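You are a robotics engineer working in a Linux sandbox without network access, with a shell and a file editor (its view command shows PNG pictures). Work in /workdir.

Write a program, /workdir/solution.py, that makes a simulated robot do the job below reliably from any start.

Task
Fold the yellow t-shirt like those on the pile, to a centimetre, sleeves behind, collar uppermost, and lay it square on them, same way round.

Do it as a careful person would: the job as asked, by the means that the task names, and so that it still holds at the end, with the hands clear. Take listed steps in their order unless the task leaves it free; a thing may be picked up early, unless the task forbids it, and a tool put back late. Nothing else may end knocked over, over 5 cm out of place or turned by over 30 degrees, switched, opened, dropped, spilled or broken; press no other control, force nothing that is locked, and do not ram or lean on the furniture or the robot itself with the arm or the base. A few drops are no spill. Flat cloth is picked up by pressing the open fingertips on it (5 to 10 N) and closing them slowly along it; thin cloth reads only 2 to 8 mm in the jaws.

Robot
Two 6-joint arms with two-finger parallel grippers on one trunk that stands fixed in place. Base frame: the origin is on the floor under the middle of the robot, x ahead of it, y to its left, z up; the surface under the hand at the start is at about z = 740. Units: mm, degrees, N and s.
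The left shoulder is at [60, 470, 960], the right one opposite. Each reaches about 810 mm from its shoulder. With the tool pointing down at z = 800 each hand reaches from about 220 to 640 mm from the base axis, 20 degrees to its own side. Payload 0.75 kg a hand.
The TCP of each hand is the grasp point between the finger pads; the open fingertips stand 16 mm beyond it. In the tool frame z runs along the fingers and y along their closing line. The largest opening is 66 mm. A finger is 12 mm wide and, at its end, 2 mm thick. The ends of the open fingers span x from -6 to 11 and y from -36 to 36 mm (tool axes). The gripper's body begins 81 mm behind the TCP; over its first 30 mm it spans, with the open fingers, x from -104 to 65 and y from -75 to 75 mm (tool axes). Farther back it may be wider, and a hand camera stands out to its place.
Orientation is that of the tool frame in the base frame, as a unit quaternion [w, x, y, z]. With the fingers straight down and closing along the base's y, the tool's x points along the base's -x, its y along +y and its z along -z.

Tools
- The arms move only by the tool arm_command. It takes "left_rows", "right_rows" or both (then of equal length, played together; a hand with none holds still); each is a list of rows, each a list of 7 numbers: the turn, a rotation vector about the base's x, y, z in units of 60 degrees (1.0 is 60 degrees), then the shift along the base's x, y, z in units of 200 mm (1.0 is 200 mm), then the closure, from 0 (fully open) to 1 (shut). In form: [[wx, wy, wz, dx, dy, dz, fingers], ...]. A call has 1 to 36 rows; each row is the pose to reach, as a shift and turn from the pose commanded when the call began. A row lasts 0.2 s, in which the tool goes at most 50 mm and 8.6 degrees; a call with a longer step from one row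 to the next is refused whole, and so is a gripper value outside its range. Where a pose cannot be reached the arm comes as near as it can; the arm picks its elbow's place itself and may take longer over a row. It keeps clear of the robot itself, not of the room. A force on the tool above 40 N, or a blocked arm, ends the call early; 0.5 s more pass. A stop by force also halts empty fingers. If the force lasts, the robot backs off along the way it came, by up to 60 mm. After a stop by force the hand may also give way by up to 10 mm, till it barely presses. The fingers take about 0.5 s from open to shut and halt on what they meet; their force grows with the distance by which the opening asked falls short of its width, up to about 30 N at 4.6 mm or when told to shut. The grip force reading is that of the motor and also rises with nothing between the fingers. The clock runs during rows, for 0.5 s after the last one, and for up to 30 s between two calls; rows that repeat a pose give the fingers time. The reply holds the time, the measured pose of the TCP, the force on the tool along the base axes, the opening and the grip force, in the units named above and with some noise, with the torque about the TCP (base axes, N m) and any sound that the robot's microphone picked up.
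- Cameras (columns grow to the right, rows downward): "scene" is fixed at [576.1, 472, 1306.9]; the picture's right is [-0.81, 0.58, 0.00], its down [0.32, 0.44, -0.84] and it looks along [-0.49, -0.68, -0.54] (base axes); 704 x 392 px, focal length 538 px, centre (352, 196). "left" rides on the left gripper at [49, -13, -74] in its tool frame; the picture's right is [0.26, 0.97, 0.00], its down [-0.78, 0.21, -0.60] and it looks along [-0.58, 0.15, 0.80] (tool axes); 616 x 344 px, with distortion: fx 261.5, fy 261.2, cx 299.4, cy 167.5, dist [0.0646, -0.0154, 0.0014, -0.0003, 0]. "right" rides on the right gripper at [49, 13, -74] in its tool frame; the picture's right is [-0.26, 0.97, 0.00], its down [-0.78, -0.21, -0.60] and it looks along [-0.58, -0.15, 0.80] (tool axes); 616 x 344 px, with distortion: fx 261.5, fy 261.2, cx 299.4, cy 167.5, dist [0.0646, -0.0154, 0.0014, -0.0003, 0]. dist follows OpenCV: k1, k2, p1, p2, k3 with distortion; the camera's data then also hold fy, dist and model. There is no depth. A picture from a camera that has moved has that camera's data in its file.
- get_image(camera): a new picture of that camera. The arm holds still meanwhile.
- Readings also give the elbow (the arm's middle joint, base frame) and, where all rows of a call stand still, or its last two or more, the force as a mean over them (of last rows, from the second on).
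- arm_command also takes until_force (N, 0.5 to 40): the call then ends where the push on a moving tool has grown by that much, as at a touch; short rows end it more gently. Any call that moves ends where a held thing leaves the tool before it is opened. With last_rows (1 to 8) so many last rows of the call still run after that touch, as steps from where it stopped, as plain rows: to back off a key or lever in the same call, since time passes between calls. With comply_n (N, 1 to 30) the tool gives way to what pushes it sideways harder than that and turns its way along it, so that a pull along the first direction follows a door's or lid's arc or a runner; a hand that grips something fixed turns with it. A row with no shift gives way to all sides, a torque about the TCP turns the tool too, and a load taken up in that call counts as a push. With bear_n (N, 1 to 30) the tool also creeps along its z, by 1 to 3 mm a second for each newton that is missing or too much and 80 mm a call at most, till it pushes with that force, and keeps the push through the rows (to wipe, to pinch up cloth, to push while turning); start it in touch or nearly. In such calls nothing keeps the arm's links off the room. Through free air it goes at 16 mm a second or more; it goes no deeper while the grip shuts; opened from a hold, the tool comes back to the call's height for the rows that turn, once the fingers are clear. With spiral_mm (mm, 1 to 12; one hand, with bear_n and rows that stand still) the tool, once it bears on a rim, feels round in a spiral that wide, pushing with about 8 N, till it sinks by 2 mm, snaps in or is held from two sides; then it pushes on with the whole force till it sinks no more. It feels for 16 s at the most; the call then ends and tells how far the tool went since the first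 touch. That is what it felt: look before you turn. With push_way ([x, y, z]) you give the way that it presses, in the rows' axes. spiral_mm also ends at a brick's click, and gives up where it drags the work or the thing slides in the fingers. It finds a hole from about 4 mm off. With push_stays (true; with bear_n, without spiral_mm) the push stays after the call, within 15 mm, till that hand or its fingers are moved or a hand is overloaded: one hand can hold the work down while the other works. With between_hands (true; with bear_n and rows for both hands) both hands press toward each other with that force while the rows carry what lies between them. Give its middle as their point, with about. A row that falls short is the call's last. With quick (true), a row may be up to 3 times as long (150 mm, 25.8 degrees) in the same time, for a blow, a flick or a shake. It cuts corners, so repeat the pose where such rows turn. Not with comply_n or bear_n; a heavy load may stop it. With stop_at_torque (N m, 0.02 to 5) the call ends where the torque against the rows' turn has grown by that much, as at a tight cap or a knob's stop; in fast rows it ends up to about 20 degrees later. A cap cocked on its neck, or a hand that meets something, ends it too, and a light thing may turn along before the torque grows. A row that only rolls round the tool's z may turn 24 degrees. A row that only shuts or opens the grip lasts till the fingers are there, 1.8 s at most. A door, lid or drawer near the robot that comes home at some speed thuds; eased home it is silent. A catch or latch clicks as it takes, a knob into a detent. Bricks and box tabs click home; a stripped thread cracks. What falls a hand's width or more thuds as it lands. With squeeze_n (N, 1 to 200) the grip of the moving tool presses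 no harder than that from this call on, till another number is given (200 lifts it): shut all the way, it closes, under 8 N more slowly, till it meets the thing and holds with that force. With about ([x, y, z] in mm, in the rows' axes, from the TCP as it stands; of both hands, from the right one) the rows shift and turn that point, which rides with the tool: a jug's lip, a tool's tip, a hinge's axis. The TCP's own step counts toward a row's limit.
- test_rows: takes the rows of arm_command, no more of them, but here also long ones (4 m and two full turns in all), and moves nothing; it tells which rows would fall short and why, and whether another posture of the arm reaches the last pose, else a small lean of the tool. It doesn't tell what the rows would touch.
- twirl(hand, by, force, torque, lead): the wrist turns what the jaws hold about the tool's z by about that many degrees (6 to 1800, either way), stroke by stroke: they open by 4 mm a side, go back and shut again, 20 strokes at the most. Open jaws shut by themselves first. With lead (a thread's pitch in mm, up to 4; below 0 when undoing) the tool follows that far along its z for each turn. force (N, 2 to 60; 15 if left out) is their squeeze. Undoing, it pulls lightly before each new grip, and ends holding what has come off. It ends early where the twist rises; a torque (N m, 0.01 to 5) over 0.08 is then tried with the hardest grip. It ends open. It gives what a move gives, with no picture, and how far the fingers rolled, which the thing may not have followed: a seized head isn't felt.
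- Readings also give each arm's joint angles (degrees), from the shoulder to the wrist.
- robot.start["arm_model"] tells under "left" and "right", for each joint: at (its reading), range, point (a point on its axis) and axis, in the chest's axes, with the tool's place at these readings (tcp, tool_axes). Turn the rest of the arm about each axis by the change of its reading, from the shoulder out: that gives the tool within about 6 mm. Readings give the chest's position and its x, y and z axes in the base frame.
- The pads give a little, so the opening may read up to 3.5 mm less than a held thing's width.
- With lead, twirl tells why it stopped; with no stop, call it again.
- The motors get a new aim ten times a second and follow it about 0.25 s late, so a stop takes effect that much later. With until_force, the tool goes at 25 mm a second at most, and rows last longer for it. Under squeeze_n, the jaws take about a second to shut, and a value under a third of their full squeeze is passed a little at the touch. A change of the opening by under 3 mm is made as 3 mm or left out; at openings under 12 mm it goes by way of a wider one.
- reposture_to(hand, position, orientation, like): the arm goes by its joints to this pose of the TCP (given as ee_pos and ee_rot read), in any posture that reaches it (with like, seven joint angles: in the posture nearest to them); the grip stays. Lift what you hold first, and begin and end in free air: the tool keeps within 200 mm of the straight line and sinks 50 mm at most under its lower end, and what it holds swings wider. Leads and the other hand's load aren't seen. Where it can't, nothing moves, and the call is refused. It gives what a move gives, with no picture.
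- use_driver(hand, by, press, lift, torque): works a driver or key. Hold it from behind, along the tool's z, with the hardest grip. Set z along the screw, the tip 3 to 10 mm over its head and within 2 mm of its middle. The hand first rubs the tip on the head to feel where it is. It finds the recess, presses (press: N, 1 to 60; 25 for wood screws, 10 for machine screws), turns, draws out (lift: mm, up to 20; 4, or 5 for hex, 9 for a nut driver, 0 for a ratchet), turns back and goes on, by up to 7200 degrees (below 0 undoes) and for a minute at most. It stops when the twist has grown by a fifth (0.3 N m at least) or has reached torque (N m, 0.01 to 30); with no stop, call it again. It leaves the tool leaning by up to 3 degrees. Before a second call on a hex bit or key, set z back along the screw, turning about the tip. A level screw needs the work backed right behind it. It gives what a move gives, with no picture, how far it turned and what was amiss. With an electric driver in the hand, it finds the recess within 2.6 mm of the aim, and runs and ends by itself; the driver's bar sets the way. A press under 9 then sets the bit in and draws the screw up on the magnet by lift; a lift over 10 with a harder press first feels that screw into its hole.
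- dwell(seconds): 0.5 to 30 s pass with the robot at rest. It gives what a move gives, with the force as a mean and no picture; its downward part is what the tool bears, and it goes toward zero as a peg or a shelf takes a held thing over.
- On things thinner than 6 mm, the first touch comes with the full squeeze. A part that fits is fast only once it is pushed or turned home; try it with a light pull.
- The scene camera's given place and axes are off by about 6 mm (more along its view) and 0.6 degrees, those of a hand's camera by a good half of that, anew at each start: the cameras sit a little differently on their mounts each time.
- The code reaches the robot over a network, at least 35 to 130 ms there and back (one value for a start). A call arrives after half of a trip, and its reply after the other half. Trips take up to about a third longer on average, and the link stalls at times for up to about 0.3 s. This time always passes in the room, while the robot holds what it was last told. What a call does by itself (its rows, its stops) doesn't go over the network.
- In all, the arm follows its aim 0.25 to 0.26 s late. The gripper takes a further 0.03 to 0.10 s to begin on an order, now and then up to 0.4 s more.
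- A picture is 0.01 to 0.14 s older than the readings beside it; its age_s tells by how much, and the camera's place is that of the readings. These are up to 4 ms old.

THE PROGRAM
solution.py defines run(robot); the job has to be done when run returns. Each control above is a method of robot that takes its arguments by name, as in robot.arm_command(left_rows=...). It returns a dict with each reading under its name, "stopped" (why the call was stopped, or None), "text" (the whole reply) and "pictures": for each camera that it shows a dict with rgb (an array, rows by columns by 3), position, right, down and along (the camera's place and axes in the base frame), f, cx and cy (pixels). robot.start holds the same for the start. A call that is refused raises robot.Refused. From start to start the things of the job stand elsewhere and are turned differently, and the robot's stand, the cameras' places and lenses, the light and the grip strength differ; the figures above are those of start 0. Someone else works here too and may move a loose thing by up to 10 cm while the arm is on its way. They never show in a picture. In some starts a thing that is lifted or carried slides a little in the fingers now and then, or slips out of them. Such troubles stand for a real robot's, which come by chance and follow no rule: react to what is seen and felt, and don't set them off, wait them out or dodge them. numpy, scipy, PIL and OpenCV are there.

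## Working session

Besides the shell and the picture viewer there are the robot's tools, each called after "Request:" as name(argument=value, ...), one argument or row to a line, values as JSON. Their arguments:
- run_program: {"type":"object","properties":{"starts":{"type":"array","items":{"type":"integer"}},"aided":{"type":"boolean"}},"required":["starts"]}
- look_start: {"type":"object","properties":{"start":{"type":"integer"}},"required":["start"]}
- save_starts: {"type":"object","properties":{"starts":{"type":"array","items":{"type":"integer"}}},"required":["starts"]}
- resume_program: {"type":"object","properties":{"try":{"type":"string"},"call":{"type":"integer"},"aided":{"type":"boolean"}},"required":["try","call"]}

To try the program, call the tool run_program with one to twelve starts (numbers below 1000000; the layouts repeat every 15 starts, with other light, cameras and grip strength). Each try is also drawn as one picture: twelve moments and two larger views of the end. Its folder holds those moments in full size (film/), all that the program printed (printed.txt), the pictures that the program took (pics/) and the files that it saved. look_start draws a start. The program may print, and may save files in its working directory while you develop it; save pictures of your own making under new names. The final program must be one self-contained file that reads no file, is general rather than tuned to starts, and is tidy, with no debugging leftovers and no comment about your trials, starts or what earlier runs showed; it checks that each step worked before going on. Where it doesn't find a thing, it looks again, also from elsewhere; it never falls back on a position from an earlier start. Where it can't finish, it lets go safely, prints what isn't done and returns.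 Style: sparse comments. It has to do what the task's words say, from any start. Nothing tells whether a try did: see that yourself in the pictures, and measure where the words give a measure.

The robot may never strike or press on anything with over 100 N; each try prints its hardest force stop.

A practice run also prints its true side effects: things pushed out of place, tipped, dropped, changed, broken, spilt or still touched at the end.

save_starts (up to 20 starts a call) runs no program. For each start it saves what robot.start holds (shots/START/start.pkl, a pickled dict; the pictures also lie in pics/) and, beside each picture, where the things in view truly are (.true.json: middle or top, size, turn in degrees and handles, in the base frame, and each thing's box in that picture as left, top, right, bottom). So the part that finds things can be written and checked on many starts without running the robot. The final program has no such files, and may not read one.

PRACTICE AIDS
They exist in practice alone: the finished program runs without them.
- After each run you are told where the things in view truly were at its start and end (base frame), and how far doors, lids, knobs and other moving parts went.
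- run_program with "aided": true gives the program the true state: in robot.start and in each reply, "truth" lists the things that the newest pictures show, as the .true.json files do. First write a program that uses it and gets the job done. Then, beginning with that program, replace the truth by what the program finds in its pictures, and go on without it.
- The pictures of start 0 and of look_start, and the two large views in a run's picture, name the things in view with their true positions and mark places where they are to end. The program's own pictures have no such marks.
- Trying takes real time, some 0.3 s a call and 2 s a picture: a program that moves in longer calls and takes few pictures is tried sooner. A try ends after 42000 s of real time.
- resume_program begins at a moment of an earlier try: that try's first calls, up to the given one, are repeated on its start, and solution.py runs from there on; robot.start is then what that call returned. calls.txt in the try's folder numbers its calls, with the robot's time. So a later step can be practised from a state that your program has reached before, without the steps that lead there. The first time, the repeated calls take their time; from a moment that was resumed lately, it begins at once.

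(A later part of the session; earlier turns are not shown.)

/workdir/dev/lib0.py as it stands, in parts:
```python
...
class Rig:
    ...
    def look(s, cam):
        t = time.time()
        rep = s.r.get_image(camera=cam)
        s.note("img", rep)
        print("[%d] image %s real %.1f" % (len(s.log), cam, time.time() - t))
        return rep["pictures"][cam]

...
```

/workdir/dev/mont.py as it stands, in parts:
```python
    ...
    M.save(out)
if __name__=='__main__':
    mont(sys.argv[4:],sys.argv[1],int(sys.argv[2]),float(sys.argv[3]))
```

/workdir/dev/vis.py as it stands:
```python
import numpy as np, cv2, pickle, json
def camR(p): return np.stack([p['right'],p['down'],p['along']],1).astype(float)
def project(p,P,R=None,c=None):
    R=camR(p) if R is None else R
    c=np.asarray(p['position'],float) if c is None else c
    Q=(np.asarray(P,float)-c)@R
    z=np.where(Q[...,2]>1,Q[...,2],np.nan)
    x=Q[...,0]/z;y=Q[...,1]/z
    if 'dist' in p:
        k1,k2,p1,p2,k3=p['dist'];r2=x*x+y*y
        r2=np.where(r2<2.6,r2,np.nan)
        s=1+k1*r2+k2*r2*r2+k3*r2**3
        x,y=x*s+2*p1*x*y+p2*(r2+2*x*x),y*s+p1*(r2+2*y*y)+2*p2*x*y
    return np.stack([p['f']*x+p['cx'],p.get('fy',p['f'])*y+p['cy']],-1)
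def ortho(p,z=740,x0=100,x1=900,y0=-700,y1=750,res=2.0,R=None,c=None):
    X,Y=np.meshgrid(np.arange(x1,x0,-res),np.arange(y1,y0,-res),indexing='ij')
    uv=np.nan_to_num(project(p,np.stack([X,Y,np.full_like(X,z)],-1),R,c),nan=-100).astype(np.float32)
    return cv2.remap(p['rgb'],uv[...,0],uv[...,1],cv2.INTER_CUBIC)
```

View /workdir/tmp/a.png

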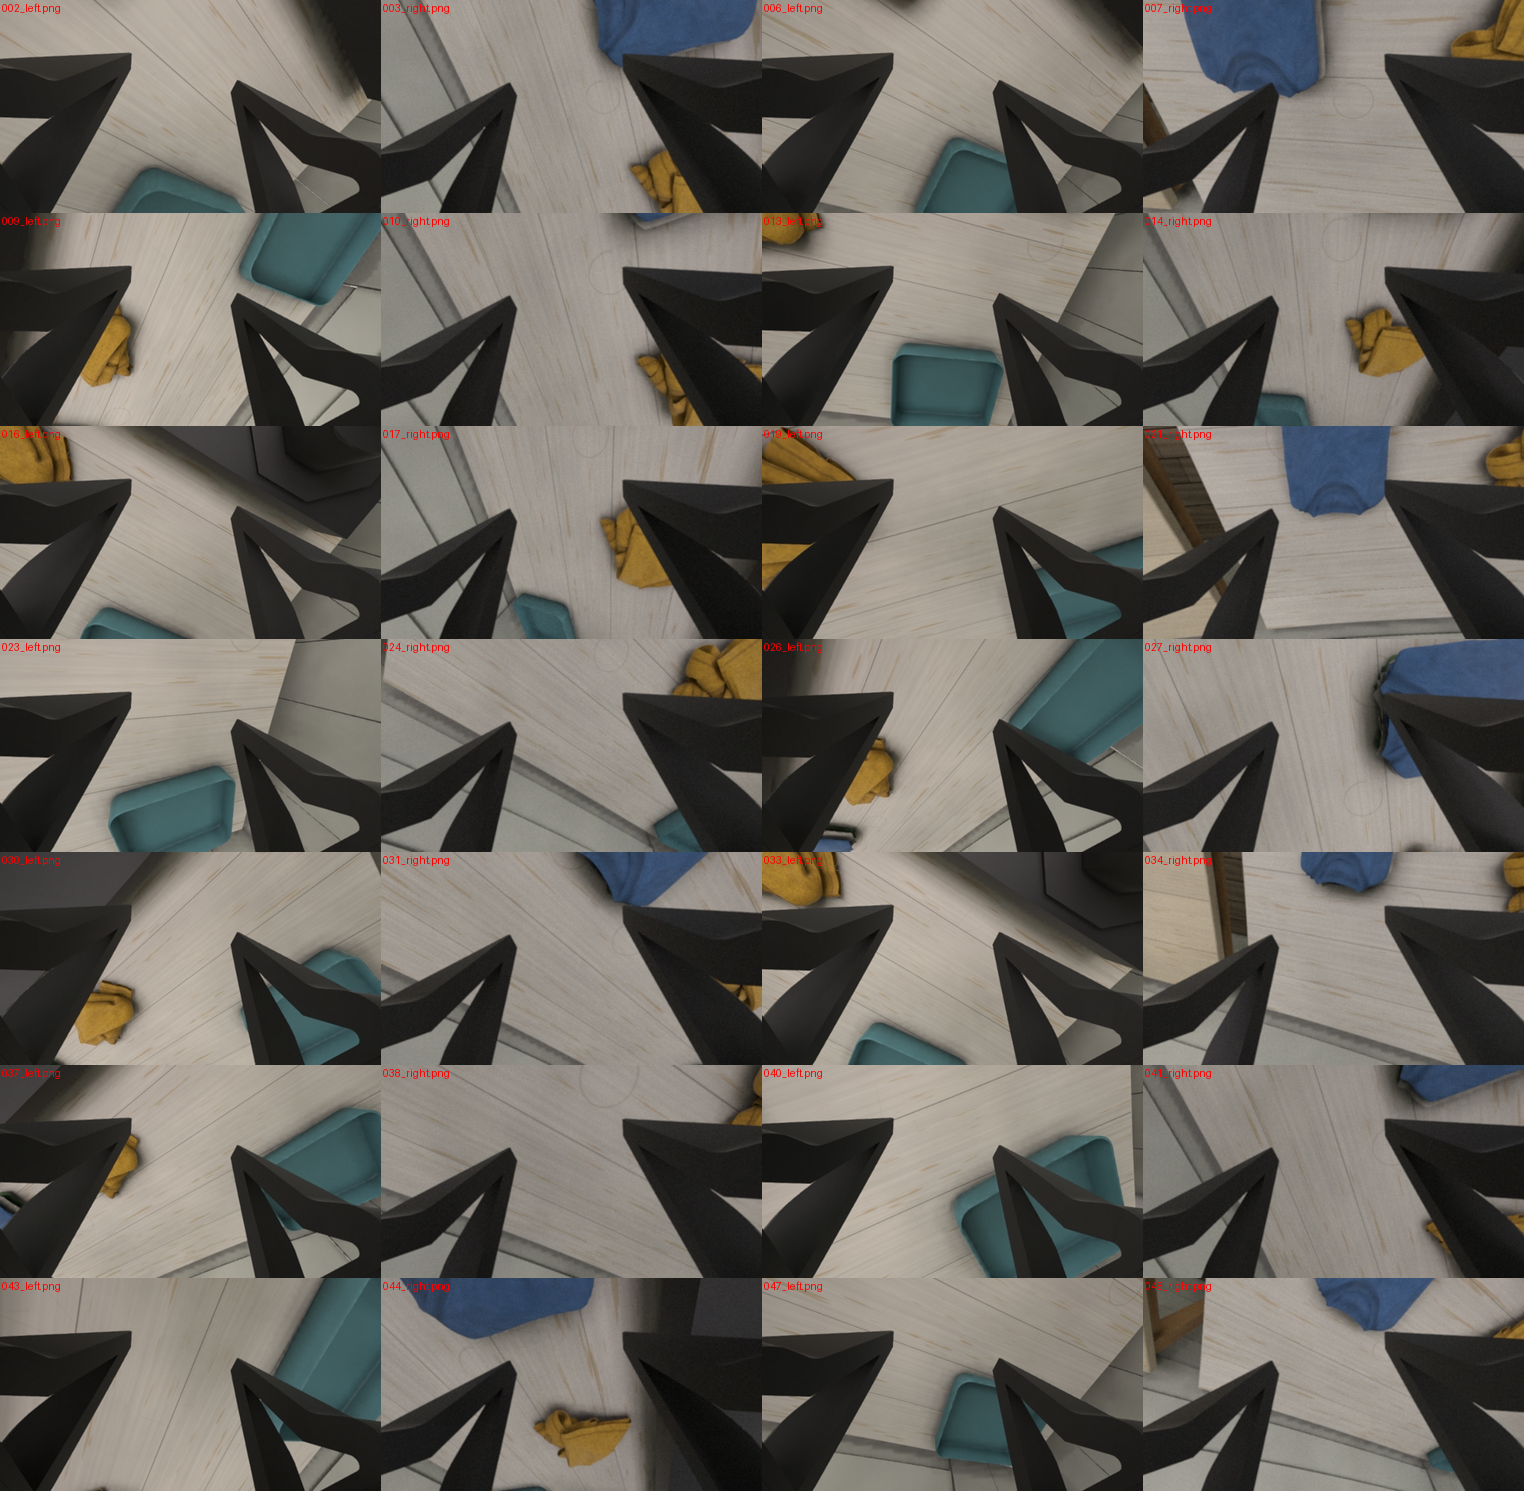

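View /workdir/tmp/b.png

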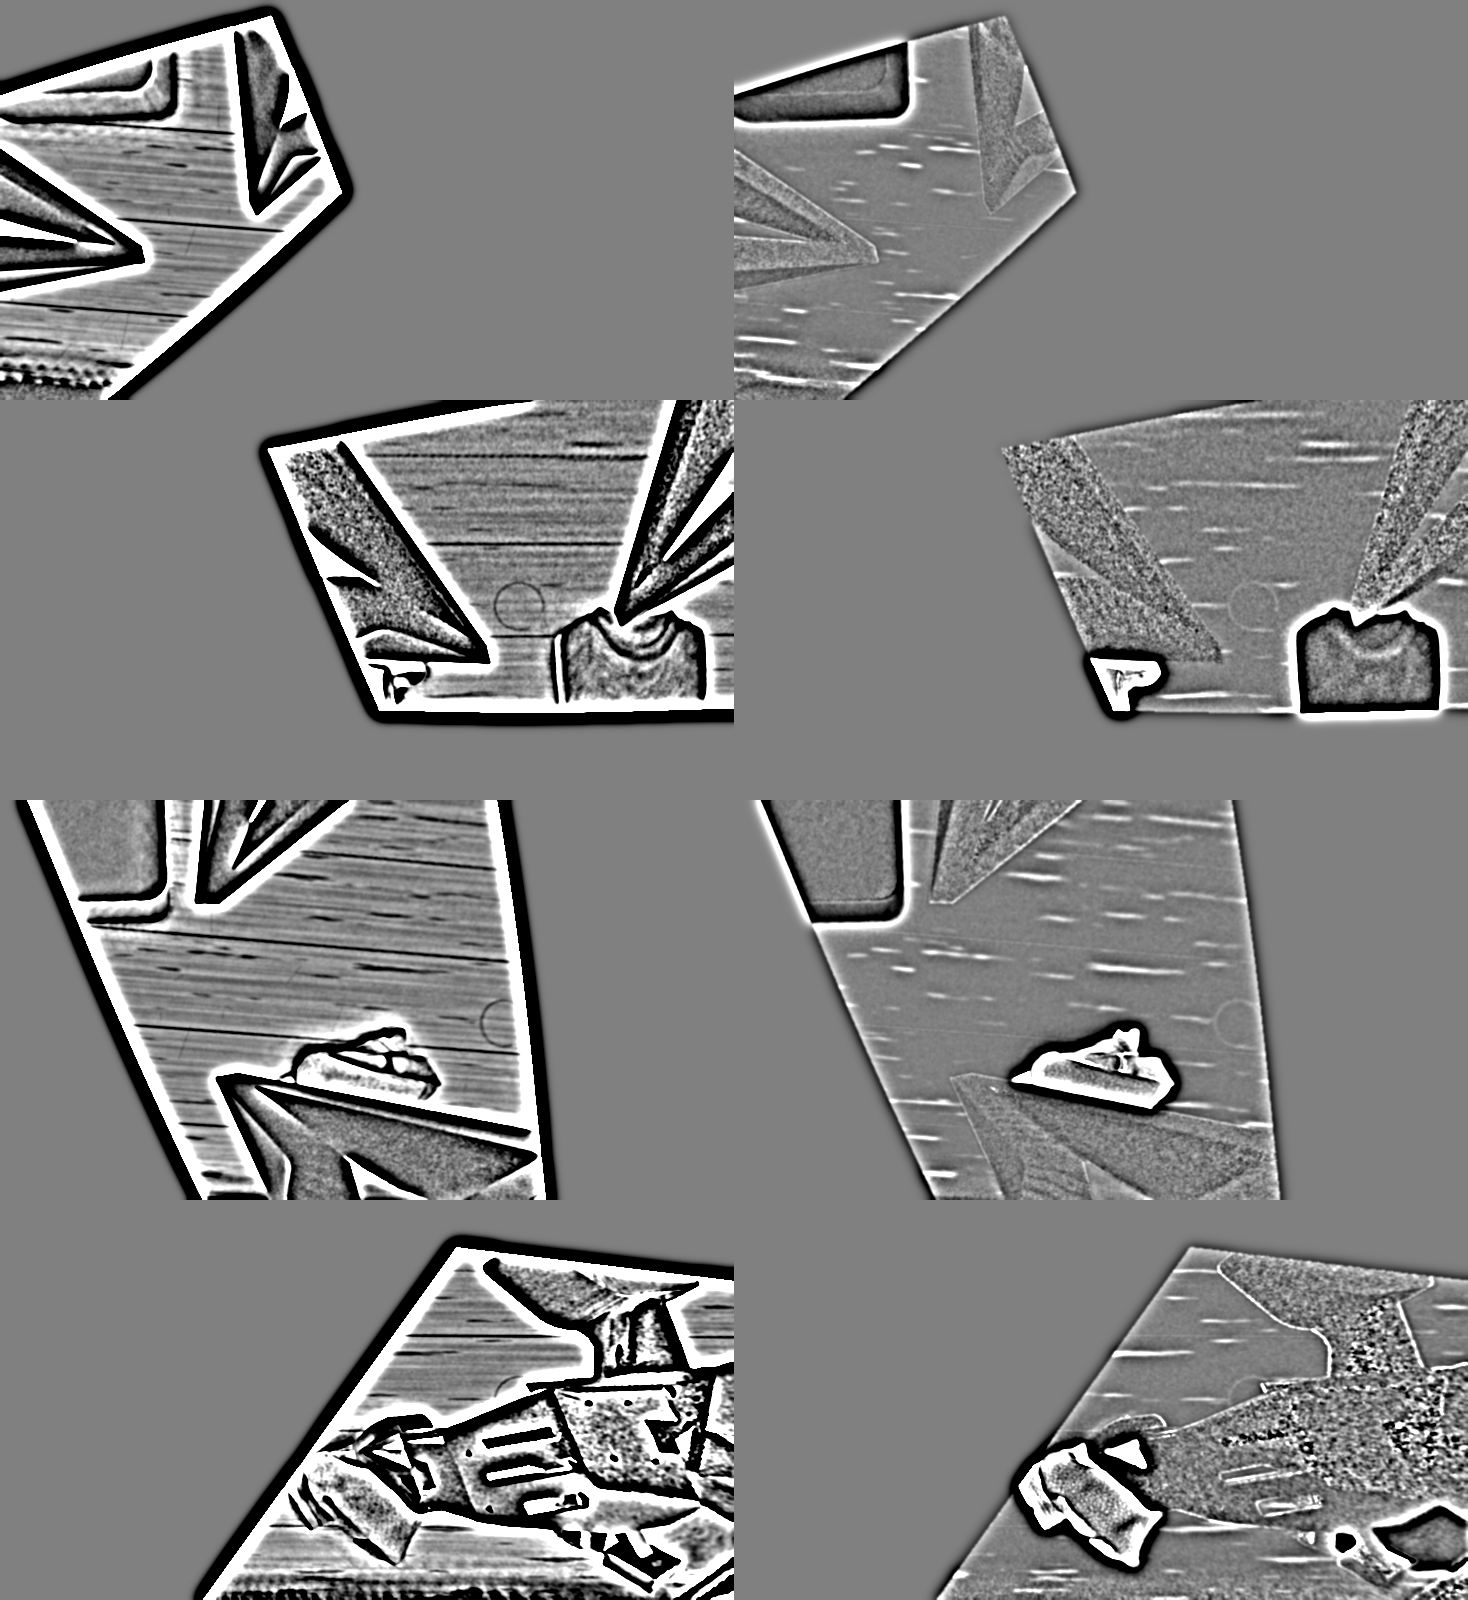

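```bash
cd /workdir; cat > dev/ba.py <<'EOF'
import sys;sys.path.insert(0,'dev')
from vis import *
from scipy.spatial.transform import Rotation as Rot
from scipy.optimize import least_squares
import itertools
RES=2.0;X1=800;X0=200;Y1=620;Y0=-620
def rays(p,uv):
    K=np.array([[p['f'],0,p['cx']],[0,p.get('fy',p['f']),p['cy']],[0,0,1]])
    q=cv2.undistortPoints(np.asarray(uv,float).reshape(-1,1,2),K,np.array(p.get('dist',np.zeros(5)),float)).reshape(-1,2)
    return np.c_[q,np.ones(len(q))]
def texture(p):
    a=cv2.GaussianBlur(p['rgb'].astype(np.float32),(0,0),0.7)+3
    ch=np.log(a[...,0]/a[...,2]);lum=np.log(a.mean(-1))
    br=a.mean(-1)>0.55*np.percentile(a.mean(-1),85)
    m0=br&(np.abs(ch)<0.5)
    med=np.median(ch[m0])
    m=br&(ch>med-0.15)&(ch<med+0.45)
    m=cv2.erode(m.astype(np.uint8),np.ones((7,7)))
    return ch,lum,m
def flat(p,R,c):
    ch,lum,m=p['tex']
    X,Y=np.meshgrid(np.arange(X1,X0,-RES),np.arange(Y1,Y0,-RES),indexing='ij')
    P=np.stack([X,Y,np.full_like(X,740)],-1)
    uv=np.nan_to_num(project(p,P,R,c),nan=-100).astype(np.float32)
    f=lambda a:cv2.remap(a.astype(np.float32),uv[...,0],uv[...,1],cv2.INTER_LINEAR)
    M=((f(m)>0.99)&(np.linalg.norm(P-c,axis=-1)<2.3*(c[2]-740))).astype(np.float32)
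    out=0
    for a,w in((ch,1),(lum,-0.5)):
        a=f(a)*M
        b=lambda s:cv2.GaussianBlur(a,(0,0),s)/(cv2.GaussianBlur(M,(0,0),s)+1e-6)
        out=out+w*(b(0.8)-b(4))
    return np.clip(out,-0.08,0.08)*M,M
def pairmatch(A,MA,B,MB,S,H=20,thr=0.6):
    out=[]
    for i in range(H,A.shape[0]-H,H):
        for j in range(H,A.shape[1]-H,H):
            if MA[i-H:i+H,j-H:j+H].mean()<0.8 or MB[i-H:i+H,j-H:j+H].mean()<0.7: continue
            Bp=cv2.copyMakeBorder(B,S,S,S,S,cv2.BORDER_CONSTANT)
            r=cv2.matchTemplate(Bp[i-H:i+H+2*S,j-H:j+H+2*S],A[i-H:i+H,j-H:j+H],cv2.TM_CCORR_NORMED)
            a,b=np.unravel_index(r.argmax(),r.shape)
            if r[a,b]<thr or a in(0,2*S) or b in(0,2*S):continue
            da=0.5*(r[a-1,b]-r[a+1,b])/(r[a-1,b]-2*r[a,b]+r[a+1,b]);db=0.5*(r[a,b-1]-r[a,b+1])/(r[a,b-1]-2*r[a,b]+r[a,b+1])
            out.append((i-.5,j-.5,i-.5+a+da-S,j-.5+b+db-S))
    return np.array(out).reshape(-1,4)
def world(ij): return np.c_[X1-ij[:,0]*RES,Y1-ij[:,1]*RES,np.full(len(ij),740.)]
def run(P,iters=((20,0.55),(10,0.6),(5,0.65),(3,0.7))):
    for p in P:p['tex']=texture(p)
    n=len(P);x=np.zeros((n,6))
    R0=np.array([camR(p) for p in P]);c0=np.array([p['position'] for p in P])
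    def poses(x): return Rot.from_rotvec(np.radians(x[:,:3])).as_matrix()@R0,c0+x[:,3:]
    sig=np.array([[0.5]*3+[4]*3 if p['cam']=='scene' else [2.5]*3+[6]*3 for p in P])
    for S,thr in iters:
        R,c=poses(x);F=[flat(p,R[i],c[i]) for i,p in enumerate(P)]
        I=[];J=[];RA=[];RB=[]
        for i,j in itertools.combinations(range(n),2):
            if (F[i][1]*F[j][1]).sum()<2500:continue
            m=pairmatch(*F[i],*F[j],S,thr=thr)
            if not len(m):continue
            I+=[i]*len(m);J+=[j]*len(m)
            RA.append((world(m[:,:2])-c[i])@R[i]);RB.append((world(m[:,2:])-c[j])@R[j])
        I=np.array(I);J=np.array(J);RA=np.vstack(RA);RB=np.vstack(RB)
        def hit(R,c,I,r):
            d=np.einsum('nij,nj->ni',R[I],r);return (c[I]+d*((740-c[I,2])/d[:,2])[:,None])[:,:2]
        def res(x):
            R,c=poses(x.reshape(n,6));return (hit(R,c,I,RA)-hit(R,c,J,RB))*[1,0.5]
        for it in range(25):
            r=res(x);sc=max(1.0,S*0.8**it)
            w=1/(1+(r**2).sum(1)/sc**2);w=np.repeat(np.sqrt(w),2)
            Jm=np.zeros((r.size,n*6));R,c=poses(x)
            ha,hb=hit(R,c,I,RA),hit(R,c,J,RB)
            for k in range(6):
                xx=x.copy();xx[:,k]+=1e-3;R,c=poses(xx)
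                for K,rr,h,sg in((I,RA,ha,1),(J,RB,hb,-1)):
                    d=sg*(hit(R,c,K,rr)-h)*[1,0.5]/1e-3
                    Jm[np.arange(len(K))*2,K*6+k]+=d[:,0];Jm[np.arange(len(K))*2+1,K*6+k]+=d[:,1]
            A=Jm*w[:,None]/1.5;b=r.ravel()*w/1.5
            x=x-np.linalg.solve(A.T@A+np.diag(1/sig.ravel()**2),A.T@b+(x/sig**2).ravel()).reshape(n,6)
        r=np.linalg.norm(res(x),axis=1);print(S,len(r),np.median(r),(r<2).mean())
    cnt=np.bincount(np.r_[I[r<2],J[r<2]],minlength=n)
    return x,poses(x),cnt,F
def load(run_):
    L=pickle.load(open(run_+'/log.pkl','rb'));P=[]
    for d in L:
        if d['tag']=='move':last=d
        for k,p in d['pictures'].items():
            p['cam']=k;p['read']=last;P.append(p)
    return P
if __name__=='__main__':
    P=load('runs/005_start0')
    x,(R,c),cnt,F=run(P)
    np.set_printoptions(precision=1,suppress=True,linewidth=200)
    for cam in('left','right','scene'):
        for i,p in enumerate(P):
            if p['cam']!=cam:continue
            if cam=='scene':print(x[i],cnt[i]);continue
            q=p['read'][cam+'_ee_rot'];T=Rot.from_quat([*q[1:],q[0]]).as_matrix();tcp=np.array(p['read'][cam+'_ee_pos'])
            dR=Rot.from_rotvec(np.radians(x[i,:3])).as_matrix()
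            print(cam,cnt[i],'world',x[i],'tool rot',x[i,:3]@T,'tcp err',c[i]+dR@(tcp-p['position'])-tcp,'q',p['read'][cam+'_joint angles'])
    A=sum(f[0] for f in F)/(sum(f[1] for f in F)+1e-3)
    cv2.imwrite('tmp/a.png',cv2.resize(np.clip(128+A*2000,0,255).astype(np.uint8),None,fx=2,fy=2))
    pickle.dump((x,R,c,cnt),open('tmp/ba0.pkl','wb'))
EOF
time python3 dev/ba.py
```

```text
20 8436 1.031445018191703 0.7648174490279753
10 9553 0.4110259848545228 0.9215953103737046
5 9232 0.37722695756254215 0.9413994800693241
3 8685 0.35314774140679733 0.9769717904432931
left 331 world [ 0.3  0.7  4.2  5.6 -1.5  4.6] tool rot [ 0.8  1.3 -4. ] tcp err [ 2.  -0.6  4.8] q [32.2, 37.7, 0.0, 65.6, 10.5, 97.7, 57.3]
left 483 world [0.2 0.9 3.5 5.8 0.2 5.2] tool rot [ 0.8  1.1 -3.4] tcp err [3.  1.2 5.1] q [32.7, 54.1, 0.0, 18.2, 14.6, 125.0, 54.8]
left 1021 world [-1.5 -0.3  4.1 -0.5 -1.7  1.3] tool rot [ 1.2 -1.1 -4. ] tcp err [ 1.5 -2.1  2. ] q [40.9, 14.4, 0.0, 76.5, -15.8, 98.5, -41.8]
left 387 world [-0.3  0.4  4.2  3.6 -2.3  2.8] tool rot [ 1.5  0.2 -4. ] tcp err [ 2.4 -0.7  2.6] q [14.7, 2.5, 0.0, 93.8, 4.8, 99.0, 9.1]
left 341 world [ 0.1  1.2  4.2  4.6 -2.1  3.4] tool rot [ 1.4  0.6 -4.1] tcp err [ 2.5 -0.9  3.2] q [13.6, -13.4, 0.0, 118.3, 17.2, 93.7, 22.3]
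left 509 world [-0.9  0.2  4.9  1.2 -3.2  3.4] tool rot [ 1.4  0.3 -4.7] tcp err [ 1.  -0.6  3.2] q [46.0, 19.8, 0.0, 102.3, -5.4, 66.7, 15.5]
left 192 world [-0.7 -0.8  4.4  1.6 -3.3  1.7] tool rot [ 1.5  0.3 -4.2] tcp err [ 0.7 -1.4  1.9] q [24.7, 4.0, 0.0, 110.3, -14.5, 82.7, 12.0]
left 1038 world [-1.8  0.3  4.6 -1.7 -2.4  1.4] tool rot [ 0.9 -1.1 -4.8] tcp err [ 1.  -1.9  2.4] q [29.3, -9.0, 0.0, 114.0, -7.0, 72.1, -43.9]
left 759 world [-0.6 -0.1  4.4  0.3 -3.3  1.3] tool rot [ 1.2 -1.1 -4.1] tcp err [ 2.3 -2.7  1.5] q [22.0, -14.6, 0.0, 113.8, -3.2, 95.6, -39.0]
left 377 world [-0.2  1.4  4.4  4.5 -2.8  4.5] tool rot [ 1.2  0.6 -4.4] tcp err [ 2.1 -1.2  3.9] q [16.7, -17.0, 0.0, 124.4, 17.2, 83.8, 23.8]
left 1406 world [-0.8  0.4  4.3  1.  -2.7  3.1] tool rot [ 1.4 -0.5 -4.1] tcp err [ 2.2 -1.5  3.2] q [36.0, 0.8, 0.0, 90.6, -0.7, 97.1, -17.6]
left 337 world [-0.3 -0.6  4.2  2.1 -2.5  2.3] tool rot [ 1.6 -0.4 -3.9] tcp err [ 2.4 -1.3  2.5] q [26.8, 33.0, 0.0, 73.1, -9.4, 97.7, -10.8]
left 383 world [-2.1 -0.6  4.8 -2.8 -1.2  0.4] tool rot [ 1.  -1.  -5.1] tcp err [-0.  -1.3  1.6] q [28.9, 0.6, 0.0, 132.4, -28.4, 48.7, -38.4]
left 510 world [-0.3  0.5  3.6  5.1 -0.6  4.8] tool rot [ 1.   0.8 -3.4] tcp err [3.  0.9 4.4] q [30.6, 50.0, 0.0, 17.4, 4.8, 125.0, 37.5]
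right 823 world [ 0.4 -3.2 -0.2 -1.6  3.5 -3.3] tool rot [ 2.8 -0.5  1.4] tcp err [ 2.9  3.9 -1.4] q [36.1, 9.0, 0.0, 92.6, -23.7, 84.4, -45.1]
right 506 world [-0.7 -2.7 -0.7 -1.1  2.4 -5.6] tool rot [ 1.2 -2.4  1.1] tcp err [ 2.7  1.  -3.9] q [33.4, 14.5, 0.0, 95.3, 3.2, 84.4, 17.2]
right 758 world [ 0.4 -3.  -0.3 -2.1  4.9 -3. ] tool rot [ 2.8 -0.4  1.2] tcp err [ 2.2  5.4 -1.3] q [36.7, 21.8, 0.0, 81.4, -19.5, 80.1, -47.1]
right 856 world [ 0.1 -2.6 -0.9 -3.4  4.  -1.5] tool rot [2.5 0.7 1.1] tcp err [ 0.9  4.  -1. ] q [34.5, 14.9, 0.0, 82.1, -6.6, 80.1, -70.8]
right 950 world [ 1.7 -2.6 -0.2 -2.2  5.3 -1.1] tool rot [ 2.6 -1.1  1.3] tcp err [1.3 7.3 1.7] q [53.1, 8.2, 0.0, 91.1, -24.9, 77.5, -39.3]
right 361 world [-1.8 -2.2 -1.  -0.3 -0.5 -6.8] tool rot [ 2.  -2.   1.1] tcp err [ 2.9 -3.7 -5.4] q [12.4, -5.8, 0.0, 108.1, 5.7, 87.5, 0.5]
right 774 world [ 0.9 -6.1 -2.3 -4.7  2.5 10.2] tool rot [ 3.9 -4.4  2.8] tcp err [ 4.2  2.5 13.7] q [23.5, 44.7, 0.0, 19.0, -3.6, 126.3, -32.2]
right 322 world [-1.4 -2.7 -0.2 -3.3  2.9 -3.1] tool rot [2.3 1.6 1.3] tcp err [ 0.9  0.8 -3.9] q [14.6, 31.2, 0.0, 74.9, -14.9, 88.8, -80.1]
right 794 world [-1.7 -2.3 -0.9 -1.7  2.5 -5. ] tool rot [2.7 0.2 1.2] tcp err [ 1.9 -0.3 -4.8] q [10.5, 18.9, 0.0, 82.0, -0.7, 87.5, -48.3]
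right 426 world [-1.5 -3.  -1.6 -3.2  2.1 -7.4] tool rot [ 1.7 -2.   2.7] tcp err [ 0.8 -0.8 -5.6] q [22.6, 32.6, 0.0, 43.1, -7.7, 125.8, -3.5]
right 631 world [-0.6 -2.7 -0.8 -1.5  3.5 -5.2] tool rot [ 2.2 -1.5  1.1] tcp err [ 2.4  2.1 -3.5] q [27.3, 34.4, 0.0, 67.9, -2.7, 84.4, -16.4]
right 697 world [-0.4 -3.1 -0.7 -3.   3.1 -3.1] tool rot [2.7 0.2 1.8] tcp err [ 1.8  2.3 -2.1] q [29.0, 34.3, 0.0, 57.1, -18.4, 97.7, -57.4]
right 140 world [ 0.5 -2.1 -0.3 -1.4  6.1 -1.4] tool rot [ 2.1 -0.6  0.3] tcp err [ 1.5  6.7 -0.3] q [40.5, -8.2, 0.0, 131.0, -0.2, 55.4, -47.0]
right 665 world [-2.  -1.9 -1.4 -1.1  3.  -3.6] tool rot [2.8 0.1 1.2] tcp err [ 1.9 -0.5 -3.1] q [2.6, -7.0, 0.0, 101.7, 4.5, 82.9, -43.7]
[ 0.2 -0.2  0.2 -0.  -7.   1.4] 193
real	1m51.181s
user	1m56.302s
sys	0m2.395s
```

View /workdir/tmp/a.png

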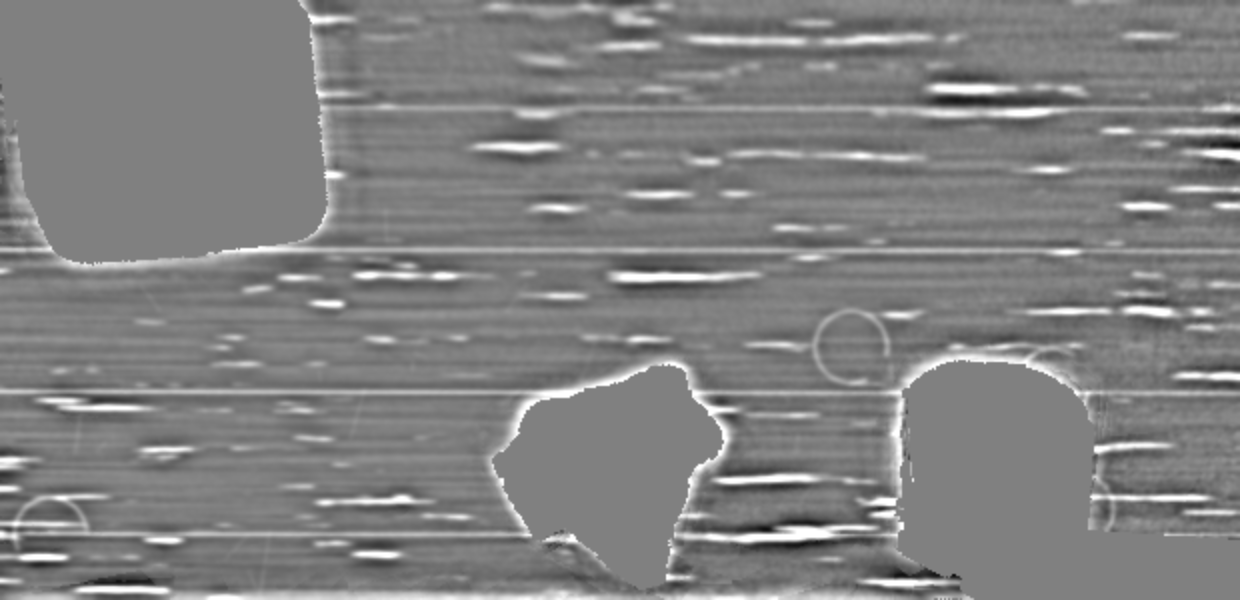

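```bash
cd /workdir; cat > dev/kin.py <<'EOF'
import numpy as np
from scipy.spatial.transform import Rotation as Rot
def fk(model,chest,q):
    # returns axes, points (current), tcp, R
    R=np.eye(3);t=np.zeros(3);ax=[];pt=[]
    for i in range(7):
        a=np.array(model['axis'][i]);p=np.array(model['point'][i])
        if not a.any():continue
        a=a/np.linalg.norm(a)
        ax.append(R@a);pt.append(R@p+t+chest)
        Q=Rot.from_rotvec(a*np.radians(q[i]-model['at'][i])).as_matrix()
        t=t+R@(p-Q@p);R=R@Q
    return np.array(ax),np.array(pt),R@np.array(model['tcp'])+t+chest,R@np.array(model['tool_axes']).T
EOF
cat > dev/fit.py <<'EOF'
import sys;sys.path.insert(0,'dev')
from ba import *
from kin import fk
np.set_printoptions(precision=2,suppress=True,linewidth=200)
P=load('runs/005_start0');x,R,c,cnt=pickle.load(open('tmp/ba0.pkl','rb'))
S=pickle.load(open('shots/0/start.pkl','rb'))
for cam in('left','right'):
    A=[];B=[];Q=[];F=[]
    for i,p in enumerate(P):
        if p['cam']!=cam:continue
        q=p['read'][cam+'_joint angles']
        ax,pt,tcp,T=fk(S['arm_model'][cam],np.array([0,0,960.]),q)
        qq=p['read'][cam+'_ee_rot'];T2=Rot.from_quat([*qq[1:],qq[0]]).as_matrix()
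        #print('fk',tcp-p['read'][cam+'_ee_pos'],Rot.from_matrix(T@T2.T).as_rotvec(degrees=True))
        J=np.vstack([ax.T,np.radians(np.cross(ax,p['position']-pt)).T])
        M=np.block([[T,np.zeros((3,3))],[np.zeros((3,3)),T]])
        grav=np.array([np.dot(np.cross((tcp+pt[5])/2-pt[k],[0,0,-1]),ax[k]) for k in range(6)])/300
        A.append(np.hstack([J,M,J*grav]));B.append(x[i]);Q.append(q)
    A=np.array(A);B=np.array(B)
    W=np.array([1/.2]*3+[1/1.]*3)
    for name,sg in(('off',[3]*6+[.3]*3+[2]*3+[1e-3]*6),('off+grav',[3]*6+[.3]*3+[2]*3+[1]*6)):
        sg=np.array(sg);w=np.ones(len(A))
        for it in range(8):
            AA=(A*W[None,:,None]*w[:,None,None]).reshape(-1,A.shape[2]);BB=(B*W*w[:,None]).ravel()
            th=np.linalg.solve(AA.T@AA+np.diag(1/sg**2),AA.T@BB)
            r=B-A@th;w=1/np.sqrt(1+((r*W)**2).mean(1)/4)
        print(cam,name,th)
    for k in range(len(r)):print(r[k],np.linalg.lstsq(A[k,:,:6]*W[:,None],r[k]*W,rcond=0.03)[0],Q[k])
EOF
python3 dev/fit.py
```

```text
left off [-0.59  0.11 -0.04  1.55 -0.14  3.58 -0.15 -0.01 -0.06 -0.61  1.46 -3.77  0.   -0.    0.    0.   -0.    0.  ]
left off+grav [-0.62  0.57 -0.34  1.57 -0.25  3.55 -0.2  -0.04 -0.06 -0.14  1.29 -4.09  0.   -0.29  0.31  0.14 -0.49  0.  ]
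[ 0.08  0.06 -0.01 -0.11 -0.85  0.45] [ 0.09  0.1  -0.26  0.    0.23  0.13] [32.2, 37.7, 0.0, 65.6, 10.5, 97.7, 57.3]
[ 0.04  0.2   0.05  0.68 -0.78  0.48] [ 0.   -0.01  0.06  0.15  0.05  0.17] [32.7, 54.1, 0.0, 18.2, 14.6, 125.0, 54.8]
[-0.03  0.01  0.11  0.25  0.13  0.5 ] [-0.06  0.04 -0.16  0.03  0.12  0.02] [40.9, 14.4, 0.0, 76.5, -15.8, 98.5, -41.8]
[ 0.03  0.06  0.01  0.13 -0.13 -0.47] [ 0.01  0.06  0.03 -0.   -0.03  0.02] [14.7, 2.5, 0.0, 93.8, 4.8, 99.0, 9.1]
[ 0.03  0.02 -0.09 -0.37 -0.05 -0.72] [ 0.06  0.    0.14 -0.03 -0.1  -0.06] [13.6, -13.4, 0.0, 118.3, 17.2, 93.7, 22.3]
[-0.14  0.05 -0.08  0.28  0.18  0.45] [-0.07 -0.06 -0.02  0.11 -0.01 -0.21] [46.0, 19.8, 0.0, 102.3, -5.4, 66.7, 15.5]
[-0.11 -0.13 -0.16  0.15  0.8   0.1 ] [-0.1  -0.12  0.08 -0.04 -0.19 -0.22] [24.7, 4.0, 0.0, 110.3, -14.5, 82.7, 12.0]
[-0.05  0.    0.06  0.03  0.04 -0.04] [-0.04  0.   -0.    0.04 -0.02  0.01] [29.3, -9.0, 0.0, 114.0, -7.0, 72.1, -43.9]
[ 0.01 -0.06  0.05 -0.04  0.37 -0.76] [-0.07 -0.03  0.16 -0.03 -0.18 -0.  ] [22.0, -14.6, 0.0, 113.8, -3.2, 95.6, -39.0]
[ 0.09  0.08 -0.08 -0.   -0.47 -0.01] [ 0.14  0.08 -0.07 -0.05  0.06  0.1 ] [16.7, -17.0, 0.0, 124.4, 17.2, 83.8, 23.8]
[-0.01  0.02  0.1   0.46  0.25  0.49] [-0.1   0.05 -0.15  0.02  0.11 -0.  ] [36.0, 0.8, 0.0, 90.6, -0.7, 97.1, -17.6]
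[-0.05  0.08 -0.05  0.48 -0.19  0.47] [-0.01  0.1  -0.25  0.05  0.19 -0.11] [26.8, 33.0, 0.0, 73.1, -9.4, 97.7, -10.8]
[-0.27  0.1  -0.15  0.81  0.49 -0.05] [-0.25 -0.02 -0.06  0.32 -0.2  -0.59] [28.9, 0.6, 0.0, 132.4, -28.4, 48.7, -38.4]
[ 0.09  0.19  0.11  1.1  -0.97  0.49] [0.   0.01 0.04 0.1  0.05 0.2 ] [30.6, 50.0, 0.0, 17.4, 4.8, 125.0, 37.5]
right off [ 0.79 -0.87  0.97 -1.72 -1.95  2.17  0.03 -0.17  0.01 -1.86  0.33  4.13  0.    0.   -0.    0.   -0.   -0.  ]
right off+grav [ 0.79 -1.54  1.52 -1.8  -1.96  2.17 -0.04 -0.04  0.01 -1.92  0.38  4.64  0.    0.42 -0.62  1.4   0.08 -0.  ]
[-0.02 -0.1  -0.04 -0.24  1.21  0.02] [ 0.18  0.08 -0.11 -0.06  0.05  0.23] [36.1, 9.0, 0.0, 92.6, -23.7, 84.4, -45.1]
[0.16 0.11 0.11 0.28 0.51 0.72] [ 0.01  0.07 -0.22  0.16  0.17 -0.16] [33.4, 14.5, 0.0, 95.3, 3.2, 84.4, 17.2]
[ 0.08 -0.11  0.02 -0.66  1.19 -0.28] [ 0.17 -0.01  0.05  0.   -0.11  0.2 ] [36.7, 21.8, 0.0, 81.4, -19.5, 80.1, -47.1]
[ 0.12  0.04  0.   -0.82  0.41  0.32] [ 0.07 -0.11  0.08  0.12  0.01  0.05] [34.5, 14.9, 0.0, 82.1, -6.6, 80.1, -70.8]
[ 0.2  -0.07 -0.1  -0.89  2.23  1.7 ] [ 0.27  0.13 -0.54  0.07  0.34  0.24] [53.1, 8.2, 0.0, 91.1, -24.9, 77.5, -39.3]
[-0.05  0.14  0.18  0.53 -2.55 -0.05] [-0.42  0.07 -0.04 -0.12  0.17 -0.57] [12.4, -5.8, 0.0, 108.1, 5.7, 87.5, 0.5]
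[ 1.95 -3.54 -0.22 -3.77 -4.11 13.71] [-0.37 -1.48 -1.32  0.5  -1.09  0.16] [23.5, 44.7, 0.0, 19.0, -3.6, 126.3, -32.2]
[-0.15 -0.01  0.09 -1.   -0.96 -1.62] [-0.04 -0.15  0.63 -0.18 -0.46  0.03] [14.6, 31.2, 0.0, 74.9, -14.9, 88.8, -80.1]
[-0.08  0.03  0.09 -0.41 -1.88 -1.63] [-0.2  -0.07  0.44 -0.11 -0.33 -0.27] [10.5, 18.9, 0.0, 82.0, -0.7, 87.5, -48.3]
[ 0.01 -0.11 -0.2  -1.78 -2.17 -1.83] [-0.18 -1.06  2.16  0.08 -1.19  0.21] [22.6, 32.6, 0.0, 43.1, -7.7, 125.8, -3.5]
[ 0.2  -0.02  0.12 -0.94 -1.53 -1.06] [-0.13 -0.35  0.78  0.14 -0.56 -0.26] [27.3, 34.4, 0.0, 67.9, -2.7, 84.4, -16.4]
[ 0.08 -0.06 -0.13 -1.17 -1.13 -0.67] [-0.07 -0.41  0.81  0.07 -0.44  0.21] [29.0, 34.3, 0.0, 57.1, -18.4, 97.7, -57.4]
[0.16 0.41 0.11 0.12 4.28 2.95] [ 0.51  0.25 -0.94  0.46  0.91  0.15] [40.5, -8.2, 0.0, 131.0, -0.2, 55.4, -47.0]
[-0.34  0.18 -0.04 -0.71 -0.26  0.29] [ 0.09 -0.05  0.04 -0.34  0.2   0.17] [2.6, -7.0, 0.0, 101.7, 4.5, 82.9, -43.7]
```

```bash
cd /workdir; python3 -c "
import sys;sys.path.insert(0,'dev')
from vis import *
ims=[]
for s in range(15):
    d=pickle.load(open(f'shots/{s}/start.pkl','rb'))
    o=None
    for c in ['scene','left','right']:
        a=ortho(d['pictures'][c],res=3,x0=100,x1=1000,y0=-750,y1=750)
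        if o is None:o=a
        else:
            m=(o.mean(-1)<70)&(a.mean(-1)>70);o[m]=a[m]
    for x in range(200,1000,200):cv2.line(o,(0,(1000-x)//3),(500,(1000-x)//3),(255,0,0),1)
    for y in range(-600,700,200):cv2.line(o,((750-y)//3,0),((750-y)//3,300),(255,0,0) if y else (0,0,255),1)
    cv2.putText(o,str(s),(5,20),0,0.7,(255,255,0),2)
    ims.append(o)
    for c in ['scene','left','right']:
        for t in json.load(open(f'shots/{s}/pics/000_{c}.true.json'))['things']:
            if 'shirt' not in t['name']:print(s,t['name'],t['centre'],t['yaw'])
M=np.vstack([np.hstack(ims[i:i+3]) for i in range(0,15,3)])
cv2.imwrite('tmp/a.png',M[...,::-1])
" | uniq
```

```text
2 shallow washing basket [670.0, 545.0, 767.0] -84.0
```

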